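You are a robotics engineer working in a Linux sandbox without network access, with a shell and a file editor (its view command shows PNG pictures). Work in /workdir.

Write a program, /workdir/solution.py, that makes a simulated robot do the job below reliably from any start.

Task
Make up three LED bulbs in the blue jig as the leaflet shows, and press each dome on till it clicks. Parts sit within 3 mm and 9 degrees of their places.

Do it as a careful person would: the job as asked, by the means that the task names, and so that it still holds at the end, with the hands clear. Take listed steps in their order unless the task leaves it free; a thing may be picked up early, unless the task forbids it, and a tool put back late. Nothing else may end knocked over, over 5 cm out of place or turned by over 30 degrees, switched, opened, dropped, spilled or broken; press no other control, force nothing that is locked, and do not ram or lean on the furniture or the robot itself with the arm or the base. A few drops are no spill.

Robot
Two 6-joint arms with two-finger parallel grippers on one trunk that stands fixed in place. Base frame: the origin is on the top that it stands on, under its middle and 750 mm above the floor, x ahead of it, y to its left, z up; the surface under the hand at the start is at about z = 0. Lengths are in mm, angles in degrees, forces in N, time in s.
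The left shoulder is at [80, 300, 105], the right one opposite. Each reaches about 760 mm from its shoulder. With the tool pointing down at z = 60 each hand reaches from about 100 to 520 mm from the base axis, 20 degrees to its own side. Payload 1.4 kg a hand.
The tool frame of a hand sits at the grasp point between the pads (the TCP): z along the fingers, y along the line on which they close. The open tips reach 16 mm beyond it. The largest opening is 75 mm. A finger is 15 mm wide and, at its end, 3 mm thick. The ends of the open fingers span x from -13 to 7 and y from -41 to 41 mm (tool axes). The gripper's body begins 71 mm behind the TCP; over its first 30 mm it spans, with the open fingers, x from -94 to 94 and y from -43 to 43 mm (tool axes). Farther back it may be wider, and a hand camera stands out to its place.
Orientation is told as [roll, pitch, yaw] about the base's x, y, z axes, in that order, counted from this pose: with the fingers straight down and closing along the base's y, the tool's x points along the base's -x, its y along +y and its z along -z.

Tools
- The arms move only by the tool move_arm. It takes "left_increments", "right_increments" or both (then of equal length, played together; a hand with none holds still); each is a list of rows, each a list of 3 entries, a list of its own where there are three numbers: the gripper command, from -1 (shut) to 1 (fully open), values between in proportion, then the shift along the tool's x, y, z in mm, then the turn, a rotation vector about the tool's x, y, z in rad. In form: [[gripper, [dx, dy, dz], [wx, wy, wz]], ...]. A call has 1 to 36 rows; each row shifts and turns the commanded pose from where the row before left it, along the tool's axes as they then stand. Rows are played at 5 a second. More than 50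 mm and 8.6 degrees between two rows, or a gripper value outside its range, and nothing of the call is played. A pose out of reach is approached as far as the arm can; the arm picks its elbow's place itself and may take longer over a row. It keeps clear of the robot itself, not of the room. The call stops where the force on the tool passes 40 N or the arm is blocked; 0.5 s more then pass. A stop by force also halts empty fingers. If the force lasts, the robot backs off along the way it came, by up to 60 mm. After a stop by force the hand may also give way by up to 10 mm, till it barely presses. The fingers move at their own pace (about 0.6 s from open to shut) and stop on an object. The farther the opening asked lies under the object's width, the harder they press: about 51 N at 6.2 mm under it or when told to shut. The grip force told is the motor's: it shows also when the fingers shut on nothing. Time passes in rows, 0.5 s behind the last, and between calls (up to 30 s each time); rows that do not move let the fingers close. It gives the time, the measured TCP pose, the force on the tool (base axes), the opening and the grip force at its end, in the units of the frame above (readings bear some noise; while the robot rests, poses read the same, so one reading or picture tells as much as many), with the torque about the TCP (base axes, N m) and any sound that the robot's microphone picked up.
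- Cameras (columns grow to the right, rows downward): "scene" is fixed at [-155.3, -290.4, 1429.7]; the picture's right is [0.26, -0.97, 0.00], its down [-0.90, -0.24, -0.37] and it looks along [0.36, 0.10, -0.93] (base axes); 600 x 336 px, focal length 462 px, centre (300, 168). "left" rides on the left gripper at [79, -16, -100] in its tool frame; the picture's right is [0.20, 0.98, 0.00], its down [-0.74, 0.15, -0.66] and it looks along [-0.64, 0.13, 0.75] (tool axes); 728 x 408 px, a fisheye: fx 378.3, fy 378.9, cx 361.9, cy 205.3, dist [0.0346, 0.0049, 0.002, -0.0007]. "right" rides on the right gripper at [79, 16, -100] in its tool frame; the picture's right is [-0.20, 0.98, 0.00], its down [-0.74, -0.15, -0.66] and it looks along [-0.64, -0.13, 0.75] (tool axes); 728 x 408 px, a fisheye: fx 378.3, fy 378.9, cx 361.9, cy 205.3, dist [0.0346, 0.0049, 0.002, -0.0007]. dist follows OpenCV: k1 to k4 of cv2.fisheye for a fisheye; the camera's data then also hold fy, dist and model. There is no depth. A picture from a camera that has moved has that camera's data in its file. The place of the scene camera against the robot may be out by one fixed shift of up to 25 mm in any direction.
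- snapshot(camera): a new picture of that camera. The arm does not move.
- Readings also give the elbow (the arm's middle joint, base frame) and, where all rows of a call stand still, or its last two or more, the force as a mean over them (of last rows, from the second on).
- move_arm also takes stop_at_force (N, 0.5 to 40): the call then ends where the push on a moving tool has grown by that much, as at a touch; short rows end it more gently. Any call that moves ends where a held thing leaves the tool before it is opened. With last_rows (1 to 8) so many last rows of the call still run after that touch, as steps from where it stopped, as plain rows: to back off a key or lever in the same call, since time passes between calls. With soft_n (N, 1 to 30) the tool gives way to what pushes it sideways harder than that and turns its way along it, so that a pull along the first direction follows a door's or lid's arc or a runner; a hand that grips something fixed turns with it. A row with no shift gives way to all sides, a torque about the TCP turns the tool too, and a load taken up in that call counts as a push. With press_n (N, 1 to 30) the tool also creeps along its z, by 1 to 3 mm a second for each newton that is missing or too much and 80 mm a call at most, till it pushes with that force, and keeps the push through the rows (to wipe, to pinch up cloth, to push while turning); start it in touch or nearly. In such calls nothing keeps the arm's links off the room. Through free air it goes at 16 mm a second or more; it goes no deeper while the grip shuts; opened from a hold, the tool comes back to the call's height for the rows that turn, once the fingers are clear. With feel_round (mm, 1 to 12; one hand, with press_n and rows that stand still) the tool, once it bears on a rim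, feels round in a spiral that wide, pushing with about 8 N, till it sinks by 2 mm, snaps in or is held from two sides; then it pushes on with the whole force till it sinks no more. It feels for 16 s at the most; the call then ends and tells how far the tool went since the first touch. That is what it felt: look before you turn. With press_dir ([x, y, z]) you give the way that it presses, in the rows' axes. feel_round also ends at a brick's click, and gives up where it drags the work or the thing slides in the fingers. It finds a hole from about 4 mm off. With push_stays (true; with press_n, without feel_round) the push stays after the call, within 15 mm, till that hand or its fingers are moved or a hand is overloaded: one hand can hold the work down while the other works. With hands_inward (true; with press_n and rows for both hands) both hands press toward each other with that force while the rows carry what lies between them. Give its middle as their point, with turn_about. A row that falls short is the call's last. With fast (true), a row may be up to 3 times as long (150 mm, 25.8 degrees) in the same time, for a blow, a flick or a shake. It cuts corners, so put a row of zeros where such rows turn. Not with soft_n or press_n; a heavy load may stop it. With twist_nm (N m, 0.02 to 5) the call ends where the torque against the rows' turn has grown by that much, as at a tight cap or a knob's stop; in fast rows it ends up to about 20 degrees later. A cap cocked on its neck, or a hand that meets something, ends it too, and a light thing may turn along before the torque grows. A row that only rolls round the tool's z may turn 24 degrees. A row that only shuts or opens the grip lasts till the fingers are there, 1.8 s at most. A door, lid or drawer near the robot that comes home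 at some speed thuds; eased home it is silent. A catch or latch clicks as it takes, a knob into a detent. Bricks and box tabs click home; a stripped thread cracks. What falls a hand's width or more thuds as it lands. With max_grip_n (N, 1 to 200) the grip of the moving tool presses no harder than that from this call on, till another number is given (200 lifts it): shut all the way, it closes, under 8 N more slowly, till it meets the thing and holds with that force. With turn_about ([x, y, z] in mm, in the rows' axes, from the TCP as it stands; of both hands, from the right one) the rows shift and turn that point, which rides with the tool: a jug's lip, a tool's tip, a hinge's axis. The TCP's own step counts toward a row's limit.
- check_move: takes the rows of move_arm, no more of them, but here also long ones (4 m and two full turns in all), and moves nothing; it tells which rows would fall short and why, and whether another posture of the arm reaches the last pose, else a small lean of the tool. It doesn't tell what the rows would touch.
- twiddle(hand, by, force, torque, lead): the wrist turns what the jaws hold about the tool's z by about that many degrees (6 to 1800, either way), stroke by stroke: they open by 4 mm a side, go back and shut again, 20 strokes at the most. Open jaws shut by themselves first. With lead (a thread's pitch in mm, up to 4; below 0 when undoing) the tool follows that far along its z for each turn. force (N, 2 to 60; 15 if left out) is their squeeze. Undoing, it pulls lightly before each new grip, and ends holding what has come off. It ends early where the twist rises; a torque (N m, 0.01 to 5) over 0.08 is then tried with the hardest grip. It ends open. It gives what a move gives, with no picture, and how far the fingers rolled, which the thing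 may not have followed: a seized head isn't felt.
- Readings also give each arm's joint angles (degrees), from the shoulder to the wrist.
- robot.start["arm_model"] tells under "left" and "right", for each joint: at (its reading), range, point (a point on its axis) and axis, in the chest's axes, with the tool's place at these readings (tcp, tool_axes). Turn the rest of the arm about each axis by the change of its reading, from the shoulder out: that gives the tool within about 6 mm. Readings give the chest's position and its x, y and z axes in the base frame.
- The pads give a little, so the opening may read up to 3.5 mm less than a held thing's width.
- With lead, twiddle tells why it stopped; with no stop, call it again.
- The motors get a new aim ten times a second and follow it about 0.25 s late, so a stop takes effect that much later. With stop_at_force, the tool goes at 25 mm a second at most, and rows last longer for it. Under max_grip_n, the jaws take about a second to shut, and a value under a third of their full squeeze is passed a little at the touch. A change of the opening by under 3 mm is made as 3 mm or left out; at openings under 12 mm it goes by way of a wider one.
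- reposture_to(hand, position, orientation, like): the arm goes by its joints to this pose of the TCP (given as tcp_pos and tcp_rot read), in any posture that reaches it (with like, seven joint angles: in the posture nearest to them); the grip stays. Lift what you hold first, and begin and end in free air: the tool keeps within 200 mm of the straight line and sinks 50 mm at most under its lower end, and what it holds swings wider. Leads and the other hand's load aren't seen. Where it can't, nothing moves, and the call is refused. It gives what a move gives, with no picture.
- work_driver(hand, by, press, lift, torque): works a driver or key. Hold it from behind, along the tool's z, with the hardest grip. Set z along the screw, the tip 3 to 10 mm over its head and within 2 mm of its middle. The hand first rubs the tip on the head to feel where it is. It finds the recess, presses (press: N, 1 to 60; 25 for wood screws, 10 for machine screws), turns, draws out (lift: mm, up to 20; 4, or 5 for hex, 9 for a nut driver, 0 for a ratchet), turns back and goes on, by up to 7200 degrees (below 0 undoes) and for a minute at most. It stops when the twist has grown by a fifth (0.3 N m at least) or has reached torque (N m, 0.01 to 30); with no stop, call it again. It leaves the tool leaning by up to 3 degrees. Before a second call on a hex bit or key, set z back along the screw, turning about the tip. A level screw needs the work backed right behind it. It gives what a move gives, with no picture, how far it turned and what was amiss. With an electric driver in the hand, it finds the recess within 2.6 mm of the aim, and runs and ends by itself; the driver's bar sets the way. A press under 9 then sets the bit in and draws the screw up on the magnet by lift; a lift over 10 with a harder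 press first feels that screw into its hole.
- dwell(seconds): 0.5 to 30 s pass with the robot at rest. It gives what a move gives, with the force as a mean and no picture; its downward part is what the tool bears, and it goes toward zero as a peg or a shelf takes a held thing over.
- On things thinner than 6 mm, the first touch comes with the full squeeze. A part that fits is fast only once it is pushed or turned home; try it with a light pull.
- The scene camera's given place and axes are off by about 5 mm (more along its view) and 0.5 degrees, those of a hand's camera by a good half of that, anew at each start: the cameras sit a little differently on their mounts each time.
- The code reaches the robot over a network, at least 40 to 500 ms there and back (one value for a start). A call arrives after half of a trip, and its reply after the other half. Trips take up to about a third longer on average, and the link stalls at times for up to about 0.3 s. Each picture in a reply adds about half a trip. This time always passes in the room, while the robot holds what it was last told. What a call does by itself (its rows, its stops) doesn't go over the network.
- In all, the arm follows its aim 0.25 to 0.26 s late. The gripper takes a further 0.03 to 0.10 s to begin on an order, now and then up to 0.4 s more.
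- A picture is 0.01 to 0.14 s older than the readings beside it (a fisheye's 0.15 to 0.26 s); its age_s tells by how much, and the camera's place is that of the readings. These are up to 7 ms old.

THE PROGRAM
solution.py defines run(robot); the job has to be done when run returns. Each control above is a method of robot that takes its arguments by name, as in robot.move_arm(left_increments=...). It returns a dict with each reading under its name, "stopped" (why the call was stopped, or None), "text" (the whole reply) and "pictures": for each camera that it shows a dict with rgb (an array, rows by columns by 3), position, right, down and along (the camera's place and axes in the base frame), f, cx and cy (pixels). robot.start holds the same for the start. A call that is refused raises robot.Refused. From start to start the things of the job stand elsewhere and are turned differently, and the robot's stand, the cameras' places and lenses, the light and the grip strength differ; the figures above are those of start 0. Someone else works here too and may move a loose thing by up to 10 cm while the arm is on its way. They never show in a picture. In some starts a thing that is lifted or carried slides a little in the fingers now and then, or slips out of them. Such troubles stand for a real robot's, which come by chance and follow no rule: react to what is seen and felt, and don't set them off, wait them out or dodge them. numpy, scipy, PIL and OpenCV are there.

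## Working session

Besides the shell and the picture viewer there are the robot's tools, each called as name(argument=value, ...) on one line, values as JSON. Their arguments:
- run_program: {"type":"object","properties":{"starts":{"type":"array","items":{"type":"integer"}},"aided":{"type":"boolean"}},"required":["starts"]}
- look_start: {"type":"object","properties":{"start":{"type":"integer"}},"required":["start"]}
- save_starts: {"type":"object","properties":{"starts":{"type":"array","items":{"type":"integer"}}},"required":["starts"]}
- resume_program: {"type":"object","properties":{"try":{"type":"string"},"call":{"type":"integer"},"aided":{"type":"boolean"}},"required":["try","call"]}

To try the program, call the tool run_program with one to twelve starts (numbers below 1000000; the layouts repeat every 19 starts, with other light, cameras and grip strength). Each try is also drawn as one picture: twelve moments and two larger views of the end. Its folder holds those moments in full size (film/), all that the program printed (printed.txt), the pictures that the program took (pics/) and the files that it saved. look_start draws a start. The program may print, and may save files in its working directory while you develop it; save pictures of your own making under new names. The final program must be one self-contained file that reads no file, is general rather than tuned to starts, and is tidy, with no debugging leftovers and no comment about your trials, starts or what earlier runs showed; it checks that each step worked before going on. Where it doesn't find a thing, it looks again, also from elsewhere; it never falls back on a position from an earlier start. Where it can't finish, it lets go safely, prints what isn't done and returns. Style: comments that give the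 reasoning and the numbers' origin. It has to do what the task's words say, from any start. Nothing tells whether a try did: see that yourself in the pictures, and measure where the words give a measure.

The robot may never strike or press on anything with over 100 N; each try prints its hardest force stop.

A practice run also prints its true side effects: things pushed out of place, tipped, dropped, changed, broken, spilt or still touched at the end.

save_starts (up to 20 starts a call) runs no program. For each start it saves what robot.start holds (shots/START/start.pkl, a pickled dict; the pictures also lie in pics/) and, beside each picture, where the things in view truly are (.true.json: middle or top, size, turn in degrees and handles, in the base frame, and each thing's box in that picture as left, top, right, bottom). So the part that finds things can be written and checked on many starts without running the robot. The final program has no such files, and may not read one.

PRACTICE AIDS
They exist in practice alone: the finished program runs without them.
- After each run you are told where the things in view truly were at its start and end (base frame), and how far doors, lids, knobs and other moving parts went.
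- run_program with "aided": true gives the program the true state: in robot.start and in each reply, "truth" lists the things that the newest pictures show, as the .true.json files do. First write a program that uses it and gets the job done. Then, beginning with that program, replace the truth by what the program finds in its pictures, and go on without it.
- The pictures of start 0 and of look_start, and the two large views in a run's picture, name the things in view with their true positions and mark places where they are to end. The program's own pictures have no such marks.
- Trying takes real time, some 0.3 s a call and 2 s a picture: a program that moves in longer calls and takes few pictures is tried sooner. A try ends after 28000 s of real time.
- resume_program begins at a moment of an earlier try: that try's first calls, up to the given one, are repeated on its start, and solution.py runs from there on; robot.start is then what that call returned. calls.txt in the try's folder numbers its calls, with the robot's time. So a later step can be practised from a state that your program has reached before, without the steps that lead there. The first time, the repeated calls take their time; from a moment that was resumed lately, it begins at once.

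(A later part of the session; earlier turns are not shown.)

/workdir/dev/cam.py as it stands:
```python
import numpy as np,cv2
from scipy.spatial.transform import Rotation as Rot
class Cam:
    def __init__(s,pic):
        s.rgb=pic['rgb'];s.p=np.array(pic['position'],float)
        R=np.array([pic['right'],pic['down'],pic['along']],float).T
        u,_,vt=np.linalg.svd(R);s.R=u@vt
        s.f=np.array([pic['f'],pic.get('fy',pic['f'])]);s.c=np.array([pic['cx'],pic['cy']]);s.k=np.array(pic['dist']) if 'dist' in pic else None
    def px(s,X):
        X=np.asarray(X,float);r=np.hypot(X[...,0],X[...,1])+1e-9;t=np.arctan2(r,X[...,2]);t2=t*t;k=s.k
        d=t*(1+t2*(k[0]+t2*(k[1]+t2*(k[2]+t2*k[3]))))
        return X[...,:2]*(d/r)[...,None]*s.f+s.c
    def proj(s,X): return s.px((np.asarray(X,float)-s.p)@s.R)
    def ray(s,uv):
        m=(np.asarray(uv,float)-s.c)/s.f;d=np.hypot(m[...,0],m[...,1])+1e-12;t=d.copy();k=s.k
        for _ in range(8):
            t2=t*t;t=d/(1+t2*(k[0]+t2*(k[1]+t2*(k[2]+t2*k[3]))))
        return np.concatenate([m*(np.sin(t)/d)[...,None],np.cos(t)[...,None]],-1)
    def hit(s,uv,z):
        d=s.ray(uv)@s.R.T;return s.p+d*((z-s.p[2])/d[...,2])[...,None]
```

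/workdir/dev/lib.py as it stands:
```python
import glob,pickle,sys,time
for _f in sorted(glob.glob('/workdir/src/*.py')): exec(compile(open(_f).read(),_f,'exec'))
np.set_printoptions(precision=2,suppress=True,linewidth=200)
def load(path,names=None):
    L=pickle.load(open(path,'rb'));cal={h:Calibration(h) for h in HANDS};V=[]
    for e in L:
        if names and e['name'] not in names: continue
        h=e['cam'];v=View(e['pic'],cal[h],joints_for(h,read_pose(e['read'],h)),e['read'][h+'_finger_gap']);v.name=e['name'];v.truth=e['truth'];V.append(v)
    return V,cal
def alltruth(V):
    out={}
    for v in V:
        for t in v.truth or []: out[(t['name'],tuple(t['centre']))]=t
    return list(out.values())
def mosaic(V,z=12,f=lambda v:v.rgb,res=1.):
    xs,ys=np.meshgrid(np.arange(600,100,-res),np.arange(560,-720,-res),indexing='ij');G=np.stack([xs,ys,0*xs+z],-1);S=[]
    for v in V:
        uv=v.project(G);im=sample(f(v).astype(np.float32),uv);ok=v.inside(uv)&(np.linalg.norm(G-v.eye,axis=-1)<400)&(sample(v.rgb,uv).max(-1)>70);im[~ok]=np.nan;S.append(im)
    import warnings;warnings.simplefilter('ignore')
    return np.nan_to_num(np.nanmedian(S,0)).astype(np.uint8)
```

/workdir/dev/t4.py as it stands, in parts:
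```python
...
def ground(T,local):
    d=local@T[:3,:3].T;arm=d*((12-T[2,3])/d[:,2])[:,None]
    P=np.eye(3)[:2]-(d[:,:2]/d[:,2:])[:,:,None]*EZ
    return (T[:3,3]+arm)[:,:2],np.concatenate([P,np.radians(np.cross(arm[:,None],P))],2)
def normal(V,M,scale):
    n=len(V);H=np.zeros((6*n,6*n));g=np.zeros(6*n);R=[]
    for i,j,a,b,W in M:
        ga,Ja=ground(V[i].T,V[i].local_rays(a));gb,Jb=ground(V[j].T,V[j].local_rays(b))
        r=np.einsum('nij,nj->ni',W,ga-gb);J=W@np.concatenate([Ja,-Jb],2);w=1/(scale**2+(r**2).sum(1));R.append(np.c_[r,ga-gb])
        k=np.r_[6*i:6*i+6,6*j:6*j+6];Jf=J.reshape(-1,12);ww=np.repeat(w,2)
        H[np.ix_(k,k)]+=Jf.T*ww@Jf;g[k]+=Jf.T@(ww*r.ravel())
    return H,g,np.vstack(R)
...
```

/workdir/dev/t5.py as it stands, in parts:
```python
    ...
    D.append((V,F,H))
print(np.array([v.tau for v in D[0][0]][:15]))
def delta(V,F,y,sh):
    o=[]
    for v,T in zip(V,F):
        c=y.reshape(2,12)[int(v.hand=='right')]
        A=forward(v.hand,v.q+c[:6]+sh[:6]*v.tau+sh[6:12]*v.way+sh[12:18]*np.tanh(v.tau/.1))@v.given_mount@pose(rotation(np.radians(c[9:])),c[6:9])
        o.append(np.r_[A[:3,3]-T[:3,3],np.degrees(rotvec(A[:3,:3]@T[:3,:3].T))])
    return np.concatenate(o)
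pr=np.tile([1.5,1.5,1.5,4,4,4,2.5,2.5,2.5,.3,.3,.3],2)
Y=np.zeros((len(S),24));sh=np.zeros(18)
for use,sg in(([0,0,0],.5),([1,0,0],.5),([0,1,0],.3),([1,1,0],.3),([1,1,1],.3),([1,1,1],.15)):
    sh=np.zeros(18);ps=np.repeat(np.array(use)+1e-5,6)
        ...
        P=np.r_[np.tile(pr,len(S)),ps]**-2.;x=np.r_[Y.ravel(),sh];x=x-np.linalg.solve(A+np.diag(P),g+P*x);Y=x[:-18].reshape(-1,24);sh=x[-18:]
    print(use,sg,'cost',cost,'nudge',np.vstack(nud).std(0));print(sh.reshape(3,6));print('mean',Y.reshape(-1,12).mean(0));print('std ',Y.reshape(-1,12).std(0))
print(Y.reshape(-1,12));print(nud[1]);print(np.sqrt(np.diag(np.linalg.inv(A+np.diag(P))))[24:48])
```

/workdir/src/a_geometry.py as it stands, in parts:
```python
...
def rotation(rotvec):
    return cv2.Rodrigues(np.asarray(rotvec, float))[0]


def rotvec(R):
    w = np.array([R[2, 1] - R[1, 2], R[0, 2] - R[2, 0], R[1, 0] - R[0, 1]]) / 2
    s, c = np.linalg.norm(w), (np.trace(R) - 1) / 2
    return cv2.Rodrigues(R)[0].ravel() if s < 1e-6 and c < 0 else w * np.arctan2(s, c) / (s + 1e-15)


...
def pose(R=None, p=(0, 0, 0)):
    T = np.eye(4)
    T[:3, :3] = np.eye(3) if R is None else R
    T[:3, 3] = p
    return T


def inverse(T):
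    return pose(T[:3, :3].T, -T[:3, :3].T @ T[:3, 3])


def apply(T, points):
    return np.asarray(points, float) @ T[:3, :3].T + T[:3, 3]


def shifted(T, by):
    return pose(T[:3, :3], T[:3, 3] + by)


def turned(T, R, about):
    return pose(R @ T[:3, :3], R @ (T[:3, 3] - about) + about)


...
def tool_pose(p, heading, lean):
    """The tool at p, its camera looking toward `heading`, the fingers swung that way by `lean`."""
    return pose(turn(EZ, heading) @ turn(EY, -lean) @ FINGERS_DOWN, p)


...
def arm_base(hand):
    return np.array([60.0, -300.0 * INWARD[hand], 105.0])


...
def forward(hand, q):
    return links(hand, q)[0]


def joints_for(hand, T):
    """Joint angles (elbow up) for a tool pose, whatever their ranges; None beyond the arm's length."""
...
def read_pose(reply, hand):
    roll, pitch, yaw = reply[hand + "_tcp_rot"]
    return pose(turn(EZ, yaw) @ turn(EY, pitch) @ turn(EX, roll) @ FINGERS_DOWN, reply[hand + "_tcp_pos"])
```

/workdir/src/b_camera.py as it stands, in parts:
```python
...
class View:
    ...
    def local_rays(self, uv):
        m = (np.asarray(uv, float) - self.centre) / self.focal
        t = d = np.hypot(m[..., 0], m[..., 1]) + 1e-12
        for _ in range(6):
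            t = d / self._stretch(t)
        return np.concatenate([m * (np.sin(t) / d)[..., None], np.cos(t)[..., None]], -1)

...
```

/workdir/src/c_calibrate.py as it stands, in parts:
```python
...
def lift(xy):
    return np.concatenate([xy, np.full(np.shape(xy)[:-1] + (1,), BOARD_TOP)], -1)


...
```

```bash
cd /workdir; python3 - <<'EOF'
s=open('dev/t4.py').read()
s=s.replace("""        ga,Ja=ground(V[i].T,V[i].local_rays(a));gb,Jb=ground(V[j].T,V[j].local_rays(b))
""","""        ga,Ja=ground(V[i].T,V[i].local_rays(a));gb,Jb=ground(V[j].T,V[j].local_rays(b))
        m=lift((ga+gb)/2);Ja=ground(V[i].T,apply(inverse(V[i].T),m))[1];Jb=ground(V[j].T,apply(inverse(V[j].T),m))[1]
""")
open('dev/t4.py','w').write(s)
s=open('dev/t5.py').read()
s=s.replace("y.reshape(2,12)","y.reshape(2,NP)").replace("        o.append(np.r_[A","        A=shifted(turned(A,rotation(np.radians(np.r_[c[12:14],0])),arm_base(v.hand)),c[14:17])\n        o.append(np.r_[A").replace("c[9:]","c[9:12]")
s=s.replace("pr=np.tile([1.5,1.5,1.5,4,4,4,2.5,2.5,2.5,.3,.3,.3],2)","NP=17;NN=2*NP;bs=float(sys.argv[1]);pr=np.tile([1.5,1.5,1.5,4,4,4,2.5,2.5,2.5,.3,.3,.3,bs,bs,3*bs,3*bs,3*bs],2)")
s=s.replace("24","NN").replace("eye(42)","eye(NN+18)").replace("reshape(-1,12)","reshape(-1,NP)").replace("[NN:48]","[NN:2*NN]").replace("print(np.array([v.tau","#")
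s=s.replace("(([0,0,0],.5),([1,0,0],.5),([0,1,0],.3),([1,1,0],.3),([1,1,1],.3),([1,1,1],.15))","(([0,0,0],.5),([0,1,0],.3),([1,1,0],.3))")
open('dev/t5.py','w').write(s)
EOF
(python3 dev/t4.py 1 2 5 6 & python3 dev/t4.py 8 13 16 17; wait) 2>&1; python3 dev/t5.py 1e-4 | head -60; python3 dev/t5.py .5 | sed -n 13,34p
```

```text
8 3631 [0.064 0.089 0.067 0.318] [1.206 1.468 1.143 0.224 0.24  0.314] 7.397284984588623
1 5326 [0.063 0.078 0.059 0.267] [1.228 1.582 2.725 0.223 0.554 0.393] 8.493320941925049
13 6735 [0.068 0.089 0.069 0.304] [1.069 1.971 1.564 0.356 0.181 0.288] 9.178996801376343
2 5457 [0.058 0.082 0.051 0.248] [0.994 2.862 2.736 0.248 0.278 0.26 ] 8.470642566680908
16 5055 [0.055 0.074 0.045 0.23 ] [1.261 1.458 1.553 0.181 0.274 0.301] 7.845367431640625
5 5689 [0.064 0.1   0.072 0.409] [1.435 2.215 1.734 0.229 0.399 0.274] 8.50018048286438
17 5165 [0.054 0.071 0.042 0.196] [1.497 1.415 1.71  0.256 0.245 0.272] 7.8871965408325195
6 3781 [0.056 0.072 0.046 0.211] [1.089 1.419 1.647 0.188 0.359 0.166] 7.023020267486572
[0, 0, 0] 0.5 cost 6907.112131852718 nudge [0.552 0.703 0.723 0.3   0.168 0.171]
[[ 0.  0.  0.  0.  0.  0.]
 [-0.  0. -0. -0. -0. -0.]
 [ 0. -0.  0.  0.  0.  0.]]
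mean [ 0.133 -0.08   0.743 -0.012  0.605 -0.393  0.513  0.737 -4.301 -0.169  0.033  0.008  0.    -0.     0.    -0.    -0.   ]
std  [1.136 0.394 0.952 1.711 1.223 2.238 1.904 2.265 3.398 0.163 0.121 0.137 0.    0.    0.    0.    0.   ]
[0, 1, 0] 0.3 cost 12734.744995750832 nudge [0.495 0.47  0.59  0.231 0.139 0.097]
[[ 0.     0.     0.     0.     0.     0.   ]
 [-0.151  0.032 -0.033 -0.062 -0.055 -0.062]
 [ 0.    -0.     0.     0.     0.     0.   ]]
mean [ 0.133 -0.04   0.386  0.402  0.57  -0.431  0.508 -0.028 -3.071 -0.22   0.03   0.005  0.    -0.     0.    -0.    -0.   ]
std  [1.132 0.379 0.881 1.755 1.215 2.221 1.838 2.254 3.654 0.171 0.143 0.155 0.    0.    0.    0.    0.   ]
[1, 1, 0] 0.3 cost 11976.186512285833 nudge [0.477 0.47  0.572 0.228 0.117 0.095]
[[ 0.     0.028 -0.038  0.477  2.568 -0.444]
 [-0.147  0.033  0.006 -0.033 -0.061 -0.057]
 [ 0.    -0.     0.     0.     0.    -0.   ]]
mean [ 0.131 -0.21   0.306  0.526  0.513 -0.433  0.545 -0.821 -2.484 -0.079  0.039  0.012  0.    -0.     0.    -0.     0.   ]
std  [1.121 0.395 0.888 1.755 1.237 2.228 1.845 2.252 3.683 0.175 0.15  0.166 0.    0.    0.    0.    0.   ]
[[-0.228  0.119 -0.344  2.095  0.99  -0.365 -3.192 -0.017 -7.625 -0.27   0.126  0.259  0.    -0.     0.    -0.     0.   ]
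 [ 1.962  0.346 -0.382  1.114  3.962 -3.422  0.815 -1.315 -4.933  0.005 -0.041 -0.107 -0.    -0.    -0.     0.     0.   ]
 [ 2.053 -0.474 -0.117 -2.86  -0.072  1.598 -0.959 -5.408  0.155  0.013 -0.008  0.031  0.    -0.    -0.     0.    -0.   ]
 [-2.236 -0.443  2.028  0.971 -0.217  2.526 -1.729  3.093 -3.027 -0.199 -0.274 -0.147 -0.    -0.     0.    -0.    -0.   ]
 [-1.422 -0.488  0.907  3.534 -0.465 -0.862 -0.849 -3.515 -0.822  0.009  0.28   0.294  0.    -0.     0.     0.    -0.   ]
 [ 1.059 -0.727  2.132 -0.796 -1.152  1.043  1.445  0.387 -6.449 -0.352  0.033 -0.033  0.    -0.    -0.    -0.    -0.   ]
 [-0.176 -0.426 -0.25   0.715 -0.12   0.21  -0.031 -2.882 -0.589  0.133  0.264  0.238  0.    -0.     0.    -0.     0.   ]
 [ 0.211 -0.203  0.529 -0.328  0.095  0.357  2.821 -0.353 -1.86  -0.48  -0.082 -0.19  -0.    -0.    -0.     0.     0.   ]
 [ 0.529 -0.995  0.23  -2.947 -0.987 -2.653 -0.655 -1.348 -0.949 -0.097 -0.053  0.005  0.    -0.    -0.     0.    -0.   ]
 [-0.161 -0.366  0.333 -1.223  1.385 -0.537  4.744 -2.178 -3.927 -0.054  0.105 -0.12   0.    -0.     0.    -0.     0.   ]
 [ 0.078  0.403 -0.715  1.951  0.584 -4.141  0.666  2.373  4.918  0.142  0.139  0.11   0.    -0.     0.    -0.     0.   ]
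 [ 0.692  0.367 -0.893  2.158  1.978  0.343  2.596 -3.171 -6.833 -0.106 -0.114 -0.223  0.    -0.    -0.     0.     0.   ]
 [ 0.729 -0.195 -0.107 -0.354  0.802 -1.721 -0.074  1.241  0.637  0.081  0.283  0.259  0.    -0.    -0.    -0.    -0.   ]
 [-0.541 -0.229  0.831  1.409  1.293  3.55   0.836 -1.631  1.211  0.134 -0.057 -0.059  0.    -0.     0.     0.     0.   ]
 [ 0.852  0.242 -0.537  1.557  0.734  1.349  0.794 -0.375 -0.225 -0.046  0.054  0.006  0.    -0.     0.    -0.     0.   ]
 [-1.304 -0.283  1.248  1.422 -0.608 -4.206  1.496  1.966 -9.427 -0.182 -0.028 -0.131  0.    -0.    -0.     0.    -0.   ]]
[[-0.221  0.094  0.1   -0.393  0.132 -0.082]
 [ 0.429 -1.075 -1.257 -0.06  -0.014  0.291]
 [ 0.087 -0.255  0.151 -0.274  0.152 -0.046]
 [ 0.013 -0.222 -0.495 -0.353  0.32   0.191]
 [-0.492  0.758 -0.26  -0.462  0.419  0.082]
 [-0.571  0.596  0.261 -0.167  0.212  0.031]
 [-0.164 -0.359 -0.013  0.027  0.24   0.004]
 [-0.51   0.27  -0.034 -0.071  0.226  0.03 ]
 [-0.369  0.461 -0.516 -0.057  0.314  0.041]
 [ 0.77  -0.486  0.275  0.459  0.295 -0.078]
 [ 0.887  0.056  0.867  0.651  0.315 -0.172]
 [ 0.436  0.454  0.184  0.486  0.218 -0.042]
 [ 0.122  0.682  1.012  0.194  0.19  -0.067]
 [-0.14   0.062 -0.132  0.192 -0.017 -0.029]
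 [-0.294  0.298  0.035 -0.093 -0.001 -0.048]
 [ 0.233 -0.153 -1.007  0.156  0.151 -0.025]
 [-0.318  2.104 -1.186  0.476  0.235  0.225]
 [-0.447  0.019 -0.542 -0.006  0.166  0.064]
 [ 0.05  -0.396 -0.391  0.036  0.114 -0.17 ]
 [-0.925 -1.462 -0.671  0.134  0.151 -0.04 ]
 [-0.038 -0.162 -0.194  0.004  0.012 -0.094]
 [ 0.495 -0.197 -0.047 -0.066  0.052 -0.081]
 [-0.886 -0.558  0.174  0.045  0.123 -0.016]
 [ 0.154 -1.048 -0.41   0.035  0.011 -0.077]
 [ 0.541  0.497  0.58  -0.228  0.171  0.038]
 [ 0.233 -0.119  0.598 -0.274 -0.039 -0.023]
[1, 1, 0] 0.3 cost 2446.201605822036 nudge [0.333 0.321 0.276 0.071 0.056 0.086]
[[ 0.     0.039  0.209  0.3    1.478  1.735]
 [-0.151 -0.039 -0.027 -0.019 -0.035 -0.039]
 [ 0.     0.    -0.     0.     0.     0.   ]]
mean [ 0.112  0.08  -0.127  0.025  0.443 -0.406  0.716  0.61  -3.715 -0.033  0.016 -0.016  0.107 -0.857  0.    -0.    -0.952]
std  [1.09  0.428 0.411 1.815 1.253 2.244 1.71  1.802 3.657 0.159 0.123 0.122 0.128 0.353 0.212 1.795 1.662]
[[ -0.364  -0.125  -0.127   1.264   0.886  -0.494  -2.698   1.064  -8.416  -0.262   0.007   0.135   0.068  -0.637   0.224  -2.893   0.459]
 [  1.63    0.832  -0.026   0.092   3.768  -3.636   0.625   0.806  -6.074   0.138  -0.001  -0.064   0.05   -1.738  -0.224   2.893  -2.548]
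 [  2.114   0.099  -0.491  -3.827  -0.198   1.751  -0.364  -3.272  -2.25    0.063  -0.058  -0.038   0.083  -0.733  -0.379   2.727   2.089]
 [ -2.246   0.417   0.165   1.438  -0.292   2.526  -1.804   2.636  -2.66   -0.046  -0.253  -0.126  -0.015  -1.095   0.379  -2.727  -1.553]
 [ -1.43    0.182  -0.376   3.414  -0.675  -0.88   -0.189  -0.595  -4.13    0.025   0.163   0.165   0.291  -0.936   0.238   1.667  -3.471]
 [  0.967  -0.094   0.758  -0.751  -1.159   1.075   1.344   0.314  -6.496  -0.267   0.048  -0.016   0.097  -0.865  -0.238  -1.667  -0.589]
 [  0.14    0.044   0.453  -0.946  -0.164   0.529   0.15    1.242  -4.899   0.093   0.269   0.232   0.015  -1.019   0.074   0.51    0.069]
 [  0.031   0.317  -0.433  -0.493   0.046   0.309   2.669  -0.12   -2.092  -0.383  -0.066  -0.17   -0.032  -0.978  -0.074  -0.51   -0.611]
 [  0.382  -1.144  -0.646  -3.017  -1.302  -2.558  -0.945   1.144  -3.863  -0.074  -0.055   0.015   0.48   -0.087  -0.119   0.699  -3.03 ]
 [ -0.057  -0.224  -0.119  -1.813   1.394  -0.556   4.706  -1.303  -4.609  -0.039   0.098  -0.124   0.107  -0.455   0.119  -0.699   0.795]
 [  0.02    0.195  -0.564   1.373   0.413  -4.113   1.413   2.796   5.331   0.208   0.083   0.028  -0.043  -0.895   0.086  -2.127  -0.762]
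 [  0.617   0.543  -0.752   1.371   2.047   0.267   2.279  -1.937  -7.34   -0.028  -0.093  -0.191   0.196  -1.049  -0.086   2.127  -0.574]
 [  0.959   0.225  -0.049  -0.945   0.906  -1.354   1.056   2.83   -1.058  -0.097   0.198   0.135   0.022  -1.068  -0.236   0.067  -0.985]
 [ -0.404  -0.211   0.215   1.115   1.345   3.542   0.746  -0.35    0.401   0.149  -0.058  -0.055   0.148  -0.437   0.236  -0.067  -1.251]
 [  0.753   0.417  -0.333   0.583   0.624   1.338   1.136   0.917  -0.964   0.093  -0.011  -0.066   0.093  -0.987  -0.161  -1.384   0.993]
 [ -1.312  -0.198   0.298   1.548  -0.551  -4.238   1.335   3.593 -10.326  -0.106  -0.014  -0.111   0.153  -0.73    0.161   1.384  -4.268]]
```

```bash
cd /workdir; python3 dev/errfit.py runs/005_start0/log.pkl | (head -30; echo ...; tail -1); python3 - <<'EOF'
import pickle
for s in (0,1,2,8):
    d=pickle.load(open(f'/workdir/shots/{s}/start.pkl','rb'))
    print(d['chest position'],d['chest axes'])
print(d['arm_model']['right'])
EOF
```

```text
(0, 0) rms [0.61 0.61 0.62 0.1  0.15 0.16] gauge [-19.16  -3.36  -2.57  -0.05   2.2   -2.58   0.69]
[[-2.21  0.19  0.52  4.95 -0.1   2.96]
 [ 0.   -0.    0.    0.    0.   -0.  ]
 [-0.    0.   -0.   -0.   -0.   -0.  ]
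 [ 0.64 -0.84 -2.9  -0.08 -0.44  0.21]
 [ 1.76 -0.14  0.18 -1.04 -2.96 -5.92]
 [-0.   -0.    0.    0.   -0.   -0.  ]
 [-0.    0.   -0.    0.    0.   -0.  ]
 [ 3.43  0.98 -3.4  -0.18 -0.35  0.1 ]]
(1, 0) rms [0.52 0.57 0.48 0.08 0.1  0.16] gauge [-19.4   -3.56  -3.45   0.03   2.12  -2.61   0.6 ]
[[-2.26 -0.25  0.06  4.92 -0.13  2.96]
 [-0.    0.07  0.09  0.44  0.48 -0.01]
 [-0.    0.   -0.   -0.   -0.   -0.  ]
 [ 0.41 -2.36 -1.81 -0.14 -0.4   0.26]
 [ 1.73 -0.83 -1.89 -0.87 -3.04 -5.84]
 [ 0.    0.08  0.44 -0.2   0.16 -0.03]
 [ 0.    0.    0.    0.    0.   -0.  ]
 [ 2.75  0.16 -2.11 -0.21 -0.36  0.34]]
(1, 1) rms [0.46 0.43 0.47 0.06 0.08 0.07] gauge [-19.45  -3.56  -2.59   0.04   2.12  -2.65   0.6 ]
[[-2.3  -0.22  0.2   5.   -0.16  2.98]
 [-0.    0.07  0.05  0.39  0.58 -0.01]
 [-0.17 -0.03 -0.01 -0.04 -0.09 -0.05]
 [ 0.39 -1.94 -2.33 -0.21 -0.38  0.29]
 [ 1.79 -0.77 -2.28 -0.82 -3.06 -5.87]
 [ 0.    0.07  0.5  -0.2   0.08  0.02]
 [-0.12 -0.02 -0.04  0.01 -0.07 -0.05]
 [ 2.87  0.72 -2.39 -0.2  -0.33  0.34]]
[[ 0.    0.05 -0.67 -0.39  0.11  0.04 -0.1 ]
 [ 2.   -0.5   0.2   0.79 -0.07  0.15  0.03]
 [ 4.   -0.31 -0.46 -0.42 -0.09 -0.    0.06]
...
[-0.1, 0.1, 104.9] [[1.0, 0.0, 0.0], [0.0, 1.0, 0.0], [0.0, 0.0, 1.0]]
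[-0.1, -0.0, 104.9] [[1.0, 0.0, 0.0], [0.0, 1.0, 0.0], [0.0, 0.0, 1.0]]
[-0.1, 0.0, 105.1] [[1.0, 0.0, 0.0], [0.0, 1.0, 0.0], [0.0, 0.0, 1.0]]
[-0.1, -0.0, 105.0] [[1.0, 0.0, 0.0], [0.0, 1.0, 0.0], [0.0, 0.0, 1.0]]
{'at': [-35.57, 6.7, 0.0, 99.26, 74.08, 90.07, -35.2], 'range': [[-148.0, 173.0], [-88.0, 118.0], [0.0, 0.0], [2.0, 175.0], [-88.0, 88.0], [2.0, 178.0], [-118.0, 118.0]], 'point': [[60.0, -300.0, -40.9], [76.3, -311.6, 0.0], [76.3, -311.6, 0.0], [101.3, -329.5, 262.2], [306.4, -476.1, 252.6], [338.4, -499.1, 178.5], [306.3, -476.1, 143.3]], 'axis': [[0.0, 0.0, 1.0], [0.5816, 0.8134, 0.0], [0.0, 0.0, 0.0], [0.5816, 0.8134, 0.0], [0.5816, 0.8134, 0.0], [-0.8134, 0.5816, 0.0006], [-0.0012, -0.0006, -1.0]], 'slides': [False, False, False, False, False, False, False], 'tcp': [262.1, -475.9, 12.3], 'tool_axes': [[-1.0, 0.0064, 0.0012], [0.0064, 1.0, -0.0007], [-0.0012, -0.0006, -1.0]]}
```

```bash
cd /workdir; python3 dev/errfit.py runs/005_start0/log.pkl | tail -32
```

```text
 [-0.17 -0.03 -0.01 -0.04 -0.09 -0.05]
 [ 0.39 -1.94 -2.33 -0.21 -0.38  0.29]
 [ 1.79 -0.77 -2.28 -0.82 -3.06 -5.87]
 [ 0.    0.07  0.5  -0.2   0.08  0.02]
 [-0.12 -0.02 -0.04  0.01 -0.07 -0.05]
 [ 2.87  0.72 -2.39 -0.2  -0.33  0.34]]
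[[ 0.    0.05 -0.67 -0.39  0.11  0.04 -0.1 ]
 [ 2.   -0.5   0.2   0.79 -0.07  0.15  0.03]
 [ 4.   -0.31 -0.46 -0.42 -0.09 -0.    0.06]
 [ 6.   -0.59  0.28  0.54 -0.04  0.04  0.08]
 [ 8.   -0.03 -0.24  0.82  0.01  0.05 -0.07]
 [10.   -0.32 -0.58 -0.37 -0.09  0.12  0.08]
 [12.   -0.05 -0.04  0.13  0.05  0.03  0.06]
 [14.   -0.11 -0.02  0.48 -0.03  0.09 -0.01]
 [16.    0.19 -0.32 -0.38  0.02 -0.05  0.02]
 [18.    0.36  0.04  0.3  -0.05 -0.03 -0.06]
 [20.    0.71 -0.16 -0.3   0.03 -0.17 -0.02]
 [22.    0.05 -0.24  0.86 -0.08 -0.07  0.03]
 [24.    0.21 -0.13 -0.44 -0.02 -0.03 -0.07]
 [26.    0.26  0.22 -0.47 -0.1  -0.   -0.09]
 [28.    0.35  0.4  -0.41 -0.13 -0.17 -0.09]
 [31.   -0.25  0.21 -0.37 -0.01 -0.08 -0.03]
 [34.   -0.64 -0.25 -0.42  0.   -0.12 -0.09]
 [36.    0.59  0.68  0.36 -0.05  0.06  0.05]
 [38.    0.32  0.94  0.19 -0.07  0.06 -0.05]
 [40.    0.45  0.56 -0.4  -0.15 -0.04 -0.11]
 [44.   -0.09  0.13  0.41  0.03 -0.06  0.04]
 [47.    0.45 -0.1  -0.72 -0.01  0.03  0.03]
 [51.    0.07  0.16  0.82  0.11  0.04  0.01]
 [53.   -0.37 -0.27 -0.34  0.04 -0.04 -0.11]
 [55.    0.56 -1.52  0.52  0.03 -0.07 -0.13]]
[-0.51  0.07 13.57]
```

```bash
cd /workdir; cat > dev/t7.py <<'EOF'
exec(open('/workdir/dev/lib.py').read())
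for s in [1,2,5,6,8,13,16,17]:
    L=pickle.load(open(f'runs/006_start{s}/log.pkl','rb'));out=[]
    for h in HANDS:
        E=[e for e in L if e['cam']==h and e['name']=='survey'];q=np.array([joints_for(h,read_pose(e['read'],h)) for e in E]);c=np.array([joints_for(h,pose(e['cmd'][h][1],e['cmd'][h][0])) for e in E])
        d=np.sign(np.diff(c,axis=0));err=(c-q)[1:];big=abs(np.diff(c,axis=0))>3
        if h=='right':
            b=[];m=[];sd=[]
            for j in range(6):
                k=big[:,j];A=np.c_[d[k,j],np.ones(k.sum())];x=np.linalg.lstsq(A,err[k,j],rcond=None)[0];b.append(x[0]);m.append(x[1]);sd.append((A@x-err[k,j]).std())
            print(s,h,'band',np.array(b),'mean',np.array(m),'sd',np.array(sd))
            if s==2: print(np.c_[np.diff(c,axis=0),err])
EOF
python3 dev/t7.py
```

```text
1 right band [0.18 0.48 0.32 0.39 0.48 0.22] mean [-0.02 -0.08 -0.07 -0.16 -0.01 -0.07] sd [0.19 0.25 0.38 0.28 0.04 0.22]
2 right band [0.2  0.55 0.46 0.36 0.51 0.54] mean [ 0.05  0.   -0.19  0.13 -0.    0.07] sd [0.1  0.18 0.13 0.12 0.04 0.12]
[[-21.    16.75 -22.15  -6.61   0.     0.    -0.11   0.56  -0.51  -0.45  -0.18   0.37]
 [ -9.   -13.78  18.36   3.42  -0.    -0.    -0.06  -0.77   0.18   0.49  -0.16   0.23]
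 [-17.   -15.75  20.1    2.65  -0.     0.    -0.28  -0.47   0.38   0.49  -0.27   0.42]
 [ 35.56  -8.77   7.71   1.1   -0.44  -8.43   0.27  -0.39   0.32   0.49  -0.06  -0.33]
 [  6.23  -2.87   2.66   3.17   0.44 -84.78   0.26  -0.37   0.44   0.41   0.32  -0.65]
 [ 22.28  24.54 -22.6   -8.01  -7.96  40.7    0.15   0.77  -0.96  -0.03  -0.46   0.57]
 [ 11.37 -21.68  19.94   4.84   8.4   60.94   0.37  -0.29   0.16   0.59   0.46   0.47]
 [  6.77  -2.87   2.66   3.17  -0.44  84.78   0.4   -0.51   0.43   0.48  -0.02   0.8 ]
 [ 34.79   5.13  -4.52  -3.61  -0.   -93.21   0.2    0.23  -0.63  -0.19   0.18  -0.4 ]
 [  7.    18.33 -21.1   -1.23   0.     0.     0.08   0.49  -0.52  -0.36   0.1   -0.02]
 [-22.     8.7  -13.12  -3.58  -0.    -0.    -0.09   0.7   -0.77  -0.13  -0.05   0.2 ]
 [ -6.22  -4.05  10.55   2.21  10.24  58.22  -0.07  -0.65   0.31   0.27   0.54   0.6 ]
 [-11.78  -3.7    1.51   2.47 -10.24 -58.22  -0.32  -0.48   0.15   0.52  -0.56  -0.52]
 [-14.    -4.44  -5.85  -3.7    0.    -0.    -0.11  -0.79  -0.55  -0.35  -0.43  -0.1 ]]
5 right band [0.16 0.53 0.47 0.34 0.31 0.45] mean [ 0.   -0.13  0.08 -0.15  0.04 -0.08] sd [0.13 0.2  0.27 0.14 0.05 0.22]
6 right band [0.23 0.7  0.5  0.44 0.3  0.43] mean [-0.07 -0.15 -0.04 -0.   -0.06  0.02] sd [0.17 0.26 0.3  0.18 0.08 0.16]
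8 right band [0.13 0.63 0.58 0.21 0.45 0.41] mean [ 0.05 -0.03 -0.18  0.05  0.01 -0.03] sd [0.2  0.37 0.52 0.31 0.13 0.28]
13 right band [0.22 0.53 0.45 0.39 0.47 0.5 ] mean [ 0.03 -0.01 -0.13 -0.04 -0.    0.02] sd [0.12 0.23 0.25 0.21 0.05 0.14]
16 right band [0.24 0.61 0.66 0.37 0.41 0.52] mean [ 0.12  0.17 -0.35  0.24  0.13  0.05] sd [0.18 0.38 0.57 0.35 0.09 0.1 ]
17 right band [0.17 0.57 0.46 0.46 0.42 0.28] mean [ 0.01 -0.12  0.03 -0.01 -0.06 -0.11] sd [0.13 0.2  0.24 0.11 0.14 0.09]
```

```bash
cd /workdir; cat src/a_geometry.py > solution.py; cat >> solution.py <<'EOF'
import pickle
np.set_printoptions(precision=2,suppress=True,linewidth=200)
B=np.array([0.2,0.57,0.5,0.37,0.42,0.42])
class A:
    def __init__(s,robot,h):
        s.r=robot;s.h=h;s.cmd=read_pose(robot.start,h);s.T=s.cmd;s.q=joints_for(h,s.T);s.c=s.q.copy();s.log=[]
    def play(s,cs,tag=''):
        rows=[]
        for c in cs:
            T=forward(s.h,c);D=inverse(s.cmd)@T;rows.append([1.,D[:3,3].tolist(),rotvec(D[:3,:3]).tolist()]);s.cmd=T
        s.c=c;r=s.r.move_arm(**{s.h+'_increments':rows});s.T=read_pose(r,s.h);s.q=joints_for(s.h,s.T);s.log.append((tag,np.array(cs),s.q,r[s.h+'_contact_force']))
    def to(s,c,n,tag='',hold=2): s.play([s.c+(c-s.c)*k/n for k in range(1,n+1)]+[c]*hold,tag)
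def run(robot):
    rng=np.random.default_rng(0);a=A(robot,'right');h='right'
    T0=tool_pose([330,-200,170],15,22);a.to(joints_for(h,T0),12)
    for mode in ('step','dither'):
        for k in range(10):
            T=shifted(T0,rng.uniform(-25,25,3));t=joints_for(h,T);way=np.sign(t-a.q);E=[]
            a.to(t+way*B,4,mode) if mode=='step' else a.play([a.c+(t-a.c)*k/3 for k in(1,2,3)]+[t+way*B*m for m in(2,2,-1.5,-1.5,1.2,1.2,-.9,-.9,.6,.6,-.3,0,0)],mode)
            for it in range(4):
                E.append(a.T[:3,3]-T[:3,3]);e=t-a.q
                if mode=='step':
                    w=np.where(abs(e)>.06,np.sign(e),way);a.to(a.c+np.where(abs(e)>.06,e,0)+(w-way)*B*.8,1,mode);way=w
                else:
                    c=a.c+e;a.play([c+way*B*m for m in(2,2,-1.5,-1.5,1.2,1.2,-.9,-.9,.6,.6,-.3,0,0)],mode)
            E.append(a.T[:3,3]-T[:3,3]);print(mode,np.linalg.norm(E,axis=1),E[-1],t-a.q)
    for k in range(3):
        r=robot.dwell(seconds=2);print(r['right_tcp_pos'],r['right_tcp_rot'])
    c0=a.c.copy();q0=a.q.copy()
    for m in np.r_[np.arange(1,13),np.arange(11,-13,-1)]:
        a.to(c0+m*B/5,1,'ramp',1);print(m,(a.q-q0)/B*5)
    pickle.dump(a.log,open('log.pkl','wb'))
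EOF
```

```text
(no output)
```

run_program(starts=[0], aided=true)

```text
start 0: the program ran to its end; ended at 278 s after 140 calls; force stops 0; side effects: none; picture: runs/007_start0/film.png
truly, at the start (base frame, mm): bulb housing middle [219.0, 10.0, 45.0], turned -36.0 degrees; green driver board middle [485.0, 31.0, 26.0], turned -47.0 degrees; yellow-dotted lamp plate middle [304.0, -400.0, 26.0], turned -90.0 degrees; bulb housing middle [484.0, 147.0, 45.0], turned 123.0 degrees; green driver board middle [244.0, -104.0, 26.0], turned -107.0 degrees; yellow-dotted lamp plate middle [304.0, -475.0, 26.0], turned -90.0 degrees; bulb housing middle [405.0, 246.0, 45.0], turned 159.0 degrees; green driver board middle [229.0, 237.0, 26.0], turned 66.0 degrees; yellow-dotted lamp plate middle [304.0, -550.0, 26.0], turned -90.0 degrees; opal dome middle [430.0, -220.0, 35.0], turned -148.0 degrees; opal dome middle [436.0, -542.0, 35.0], turned 166.0 degrees; opal dome middle [366.0, -629.0, 35.0], turned 64.0 degrees; bulb job board middle [359.0, -190.0, 19.0], turned -90.0 degrees; blue bulb jig middle [314.0, -190.0, 35.0], turned -90.0 degrees; bulb leaflet middle [626.0, -209.0, 133.0], turned -90.0 degrees
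truly, at the end (base frame, mm): bulb housing middle [219.0, 10.0, 45.0], turned -36.0 degrees; green driver board middle [485.0, 31.0, 26.0], turned -47.0 degrees; yellow-dotted lamp plate middle [304.0, -400.0, 26.0], turned -90.0 degrees; bulb housing middle [484.0, 147.0, 45.0], turned 123.0 degrees; green driver board middle [244.0, -104.0, 26.0], turned -107.0 degrees; yellow-dotted lamp plate middle [304.0, -475.0, 26.0], turned -90.0 degrees; bulb housing middle [405.0, 246.0, 45.0], turned 159.0 degrees; green driver board middle [229.0, 237.0, 26.0], turned 66.0 degrees; yellow-dotted lamp plate middle [304.0, -550.0, 26.0], turned -90.0 degrees; opal dome middle [430.0, -220.0, 35.0], turned -148.0 degrees; opal dome middle [436.0, -542.0, 35.0], turned 166.0 degrees; opal dome middle [366.0, -629.0, 35.0], turned 64.0 degrees; blue bulb jig middle [314.0, -190.0, 35.0], turned -90.0 degrees; bulb job board middle [359.0, -190.0, 19.0], turned -90.0 degrees; bulb leaflet middle [626.0, -209.0, 133.0], turned -90.0 degrees
7  0.03 -0.2   0.18  0.09  0.22]
dither [1.27 0.63 0.58 1.67 1.4 ] [1.28 0.15 0.55] [ 0.1  -0.    0.06  0.24  0.12  0.1 ]
dither [1.55 1.36 0.45 0.71 0.65] [-0.27  0.03  0.59] [-0.02  0.13 -0.   -0.02  0.02  0.07]
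dither [1.4  0.74 1.4  0.72 1.22] [ 1.21 -0.17  0.1 ] [ 0.05  0.04 -0.07  0.32 -0.13  0.06]
dither [1.35 0.69 1.75 2.13 1.95] [-1.29 -1.08 -0.99] [ 0.    0.17 -0.33 -0.06 -0.18 -0.01]
dither [1.37 0.53 0.6  1.7  0.79] [-0.62  0.1  -0.48] [ 0.04  0.05 -0.14 -0.01  0.11 -0.24]
dither [1.   0.68 0.32 0.62 0.4 ] [-0.31  0.24 -0.06] [ 0.05  0.15 -0.18  0.13  0.22  0.05]
dither [1.56 0.79 0.95 0.88 0.69] [-0.   -0.23  0.65] [ 0.09  0.19 -0.05  0.08  0.1   0.1 ]
dither [0.95 0.56 0.93 0.95 1.02] [-0.77 -0.42 -0.53] [ 0.04 -0.17  0.1  -0.34  0.01 -0.17]
dither [0.99 2.04 1.05 0.39 1.32] [-0.51 -0.11 -1.22] [-0.19 -0.23 -0.01 -0.17 -0.31 -0.09]
dither [2.07 0.89 0.7  0.77 2.87] [-1.22 -0.03 -2.6 ] [-0.    0.02 -0.55  0.24  0.11 -0.  ]
[343.7, -213.4, 145.2] [0.1, -21.7, 15.0]
[343.8, -213.4, 145.4] [0.1, -21.7, 15.0]
[343.9, -213.4, 145.5] [0.1, -21.8, 15.0]
1 [-1.41  0.67 -1.6   1.14  0.19  0.48]
2 [-1.26  0.5  -1.66  1.48  0.22  0.55]
3 [ 3.44  0.63 -1.54  2.6   3.69  0.43]
4 [ 2.43  0.66 -1.56  2.54  2.33 -0.02]
5 [ 3.97  0.6  -0.02  4.69  4.53  2.94]
6 [ 3.97  0.6  -0.02  4.69  4.53  2.94]
7 [3.66 1.49 0.29 5.66 5.24 5.05]
8 [3.98 0.45 3.   4.94 5.25 5.21]
9 [5.42 1.25 2.9  5.26 6.63 5.87]
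10 [5.55 4.39 3.14 8.35 8.78 9.4 ]
11 [4.83 4.66 4.58 8.69 8.55 9.12]
12 [ 7.94  7.3   4.72 12.66 10.69  9.51]
11 [ 6.51  6.53  5.46 11.52 10.92  9.97]
10 [ 8.7   6.98  4.98 11.46 10.87  9.83]
9 [ 7.19  7.01  4.96 11.47 11.03 10.28]
8 [ 7.85  7.28  4.37 10.47 10.79  9.43]
7 [ 8.19  7.52  4.12 10.44 10.85  9.58]
6 [ 7.9   7.69  3.94 10.38 10.4   8.34]
5 [ 6.53  7.34  3.79  9.76 10.23  7.7 ]
4 [ 7.43  6.85  3.78  9.19 10.43  8.09]
3 [3.07 5.77 3.58 6.83 6.31 6.07]
2 [3.26 6.22 2.43 7.7  6.34 6.16]
1 [4.66 6.11 0.83 7.37 7.45 5.63]
0 [1.82 5.24 0.27 6.58 3.5  4.33]
-1 [ 1.82  2.66 -0.79  2.57  4.59  3.09]
-2 [ 4.11  2.95 -1.32  2.84  4.55  3.  ]
-3 [-0.85  2.35 -2.37  2.32  0.96 -0.35]
-4 [ 1.83 -0.43 -4.96  0.67  1.72  0.73]
-5 [ 0.36 -1.07 -5.    0.26 -0.89  0.06]
-6 [-0.94 -1.51 -6.19 -0.16 -1.05 -0.54]
-7 [-1.71 -2.43 -7.11 -0.23 -2.03 -3.11]
-8 [-2.83 -2.37 -9.71  0.5  -2.17 -3.63]
-9 [-2.97 -4.09 -9.13 -1.76 -4.22 -5.92]
-10 [ -5.7   -5.83 -10.8   -6.34  -6.44  -6.11]
-11 [ -5.85  -5.65 -10.99  -6.37  -6.47  -6.17]
-12 [ -5.19  -6.18 -11.14  -6.68  -6.58  -9.17]
```

```bash
cd /workdir; head -12 runs/007_start0/printed.txt
```

```text
step [0.96 0.36 0.61 1.64 1.12] [ 0.05 -1.09  0.25] [ 0.14 -0.04  0.11 -0.18 -0.15 -0.15]
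step [1.09 0.53 0.56 1.31 2.1 ] [0.87 1.44 1.26] [-0.24  0.18  0.02  0.37 -0.17 -0.36]
step [2.93 0.68 1.36 1.46 1.2 ] [ 0.87 -0.07  0.82] [ 0.07 -0.01  0.16  0.05  0.    0.07]
step [1.47 2.09 1.3  1.11 1.66] [ 1.15 -0.29  1.16] [ 0.02  0.12  0.07  0.18 -0.29 -0.33]
step [1.39 0.75 0.92 0.81 0.52] [-0.17 -0.48 -0.08] [-0.09 -0.03  0.03 -0.1  -0.29  0.01]
step [1.62 0.7  0.78 0.75 0.84] [ 0.62 -0.56  0.13] [ 0.09 -0.27  0.3  -0.23 -0.02  0.35]
step [1.01 0.57 0.81 1.25 1.03] [-0.69  0.57 -0.52] [-0.06 -0.06 -0.03 -0.09  0.24  0.31]
step [1.37 1.25 1.53 0.73 2.37] [ 1.59  0.07 -1.76] [ 0.21 -0.31 -0.13  0.37  0.19  0.19]
step [1.13 0.33 1.58 0.72 1.58] [-0.77 -0.98 -0.96] [ 0.29  0.2  -0.39  0.11  0.39  0.45]
step [1.34 1.18 0.97 0.77 0.85] [-0.14  0.42 -0.72] [-0.07  0.03 -0.2   0.18  0.09  0.22]
dither [1.27 0.63 0.58 1.67 1.4 ] [1.28 0.15 0.55] [ 0.1  -0.    0.06  0.24  0.12  0.1 ]
dither [1.55 1.36 0.45 0.71 0.65] [-0.27  0.03  0.59] [-0.02  0.13 -0.   -0.02  0.02  0.07]
```

```bash
cd /workdir; cat > dev/t8.py <<'EOF'
exec(open('/workdir/dev/lib.py').read())
def jac(h,q):
    T=forward(h,q);return np.array([np.r_[(forward(h,q+1e-3*e)[:3,3]-T[:3,3])/1000,rotvec(forward(h,q+1e-3*e)[:3,:3]@T[:3,:3].T)]/np.radians(1e-3) for e in np.eye(6)]).T
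X=[];Y=[]
for s in [1,2,5,6,8,13,16,17]:
    L=pickle.load(open(f'runs/006_start{s}/log.pkl','rb'))
    for e in L:
        h=e['cam']
        if h=='right' and e['name']=='survey':
            q=joints_for(h,read_pose(e['read'],h));c=joints_for(h,pose(e['cmd'][h][1],e['cmd'][h][0]))
            X.append(np.radians(c-q));Y.append(jac(h,q).T@np.r_[e['read'][h+'_contact_force'],e['read'][h+'_torque']])
X=np.array(X);Y=np.array(Y)
for j in range(6):
    k=np.polyfit(X[:,j],Y[:,j],1);print(j,k,np.corrcoef(X[:,j],Y[:,j])[0,1],Y[:,j].std())
# noise of the readings
for s in (2,16):
  L=pickle.load(open(f'runs/006_start{s}/log.pkl','rb'))
  for e in L:
    if e['name']=='grip' and e['cam']=='right': print(e['read']['right_tcp_pos'],e['read']['right_tcp_rot'],e['pic']['position'],e['read']['right_joint angles'],forward('right',np.array(e['read']['right_joint angles'])[[0,1,3,4,5,6]])[:3,3],e['read']['left_tcp_pos'])
EOF
python3 dev/t8.py
```

```text
0 [-26.96   0.02] -0.539107686274165 0.2194938989696891
1 [24.73  0.16] 0.6334239699592676 0.4119363249494654
2 [-82.49  -0.07] -0.7942404086966166 1.1157707341052925
3 [-56.85  -0.06] -0.5414986846017285 0.8046697285690101
4 [0.54 0.  ] 0.02140565624727726 0.12500584371408377
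5 [0.82 0.02] 0.09490625087502504 0.058753902495541806
[330.7, -300.5, 169.6] [-0.2, -14.3, 0.0] [ 229.7 -283.   246.8] [0.0, -3.1, 0.0, 96.7, 72.1, 90.2, 0.0] [ 330.72 -300.58  169.39] [393.3, 294.4, 114.7]
[330.6, -300.6, 169.5] [-0.2, -14.3, 0.0] [ 229.6 -283.   246.8] [0.0, -3.1, 0.0, 96.7, 72.1, 90.2, 0.0] [ 330.72 -300.58  169.39] [393.3, 294.4, 114.7]
[330.6, -300.6, 169.5] [-0.2, -14.3, 0.0] [ 229.6 -283.   246.8] [0.0, -3.2, 0.0, 96.7, 72.1, 90.2, 0.0] [ 330.61 -300.58  169.83] [393.3, 294.4, 114.7]
[330.5, -300.4, 169.5] [-0.2, -14.3, 0.1] [ 229.5 -282.9  246.7] [0.1, -3.2, 0.0, 96.7, 72.1, 90.2, 0.0] [ 330.61 -300.11  169.83] [393.3, 294.4, 114.7]
[327.4, -298.2, 168.3] [-0.2, -14.4, 0.5] [ 226.6 -281.8  245.1] [0.5, -4.0, 0.0, 97.8, 71.7, 90.1, 0.0] [ 327.58 -297.96  168.33] [396.3, 295.4, 112.5]
[327.3, -298.3, 168.4] [-0.1, -14.4, 0.5] [ 226.4 -281.9  245.2] [0.5, -4.0, 0.0, 97.9, 71.7, 90.1, 0.0] [ 327.23 -297.96  167.86] [396.3, 295.4, 112.5]
[327.3, -298.3, 168.4] [-0.2, -14.4, 0.5] [ 226.4 -281.8  245.1] [0.5, -4.0, 0.0, 97.9, 71.7, 90.1, 0.0] [ 327.23 -297.96  167.86] [396.3, 295.4, 112.5]
[327.6, -298.5, 168.1] [-0.1, -14.5, 0.5] [ 226.4 -282.1  244.9] [0.4, -4.1, 0.0, 98.0, 71.6, 90.1, 0.0] [ 327.2  -298.42  167.86] [396.3, 295.4, 112.5]
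```

```bash
cd /workdir; python3 dev/t5.py .7 | sed -n 1,18p; sed 's/^        v.q=joints_for(v.hand,forward.*$/        v.given_mount=m/' dev/t5.py > /tmp/t5b.py; python3 /tmp/t5b.py .7 | sed -n 7,18p
```

```text
[0, 0, 0] 0.5 cost 2027.925021445756 nudge [0.447 0.532 0.368 0.101 0.095 0.168]
[[ 0.  0.  0.  0.  0.  0.]
 [-0.  0. -0. -0. -0. -0.]
 [ 0.  0.  0.  0.  0.  0.]]
mean [ 0.132  0.385  0.79   0.024  0.458 -0.36   0.703  1.151 -4.828 -0.082  0.017 -0.014  0.122 -0.869 -0.    -0.    -1.554]
std  [1.062 0.379 0.556 1.782 1.24  2.253 1.779 1.878 3.081 0.159 0.118 0.118 0.122 0.344 0.392 1.898 2.023]
[0, 1, 0] 0.3 cost 2892.2610716506397 nudge [0.366 0.33  0.297 0.081 0.074 0.084]
[[ 0.     0.     0.     0.     0.     0.   ]
 [-0.157 -0.024 -0.047 -0.04  -0.031 -0.045]
 [ 0.     0.     0.     0.     0.     0.   ]]
mean [ 0.105  0.392  0.482  0.342  0.467 -0.416  0.696  0.93  -4.041 -0.117  0.01  -0.021  0.134 -0.862 -0.     0.    -2.377]
std  [1.063 0.381 0.522 1.915 1.234 2.249 1.705 2.038 3.62  0.159 0.121 0.118 0.124 0.342 0.409 1.868 2.5  ]
[1, 1, 0] 0.3 cost 2424.74198908059 nudge [0.33  0.318 0.275 0.07  0.055 0.086]
[[ 0.     0.039  0.209  0.278  1.454  1.75 ]
 [-0.151 -0.039 -0.027 -0.019 -0.035 -0.038]
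 [ 0.     0.    -0.     0.     0.     0.   ]]
mean [ 0.112  0.073 -0.183  0.094  0.442 -0.406  0.717  0.717 -3.79  -0.035  0.016 -0.016  0.108 -0.861 -0.    -0.    -1.426]
std  [1.059 0.427 0.405 1.858 1.253 2.246 1.712 1.846 3.664 0.159 0.122 0.121 0.128 0.355 0.4   1.891 2.212]
[0, 1, 0] 0.3 cost 2617.3488618318 nudge [0.344 0.296 0.273 0.064 0.075 0.086]
[[ 0.     0.     0.     0.     0.     0.   ]
 [-0.151 -0.006 -0.025 -0.05  -0.045 -0.041]
 [ 0.     0.     0.     0.     0.     0.   ]]
mean [ 0.115  0.392  0.563  0.243  0.478 -0.412  0.64   1.426 -4.378 -0.136  0.02  -0.01   0.133 -0.812 -0.     0.    -2.398]
std  [1.041 0.369 0.562 1.912 1.238 2.239 1.692 2.437 3.632 0.166 0.129 0.125 0.124 0.341 0.404 1.665 2.267]
[1, 1, 0] 0.3 cost 2136.5785395355642 nudge [0.311 0.277 0.256 0.047 0.055 0.088]
[[ 0.     0.037  0.195  0.313  1.643  1.807]
 [-0.145 -0.019 -0.004 -0.027 -0.05  -0.035]
 [ 0.     0.    -0.     0.     0.     0.   ]]
mean [ 0.121  0.093 -0.073  0.011  0.452 -0.404  0.664  1.034 -3.984 -0.044  0.026 -0.005  0.102 -0.81   0.    -0.    -1.298]
std  [1.034 0.416 0.433 1.847 1.258 2.235 1.701 2.168 3.637 0.167 0.13  0.128 0.127 0.356 0.401 1.713 2.013]
```

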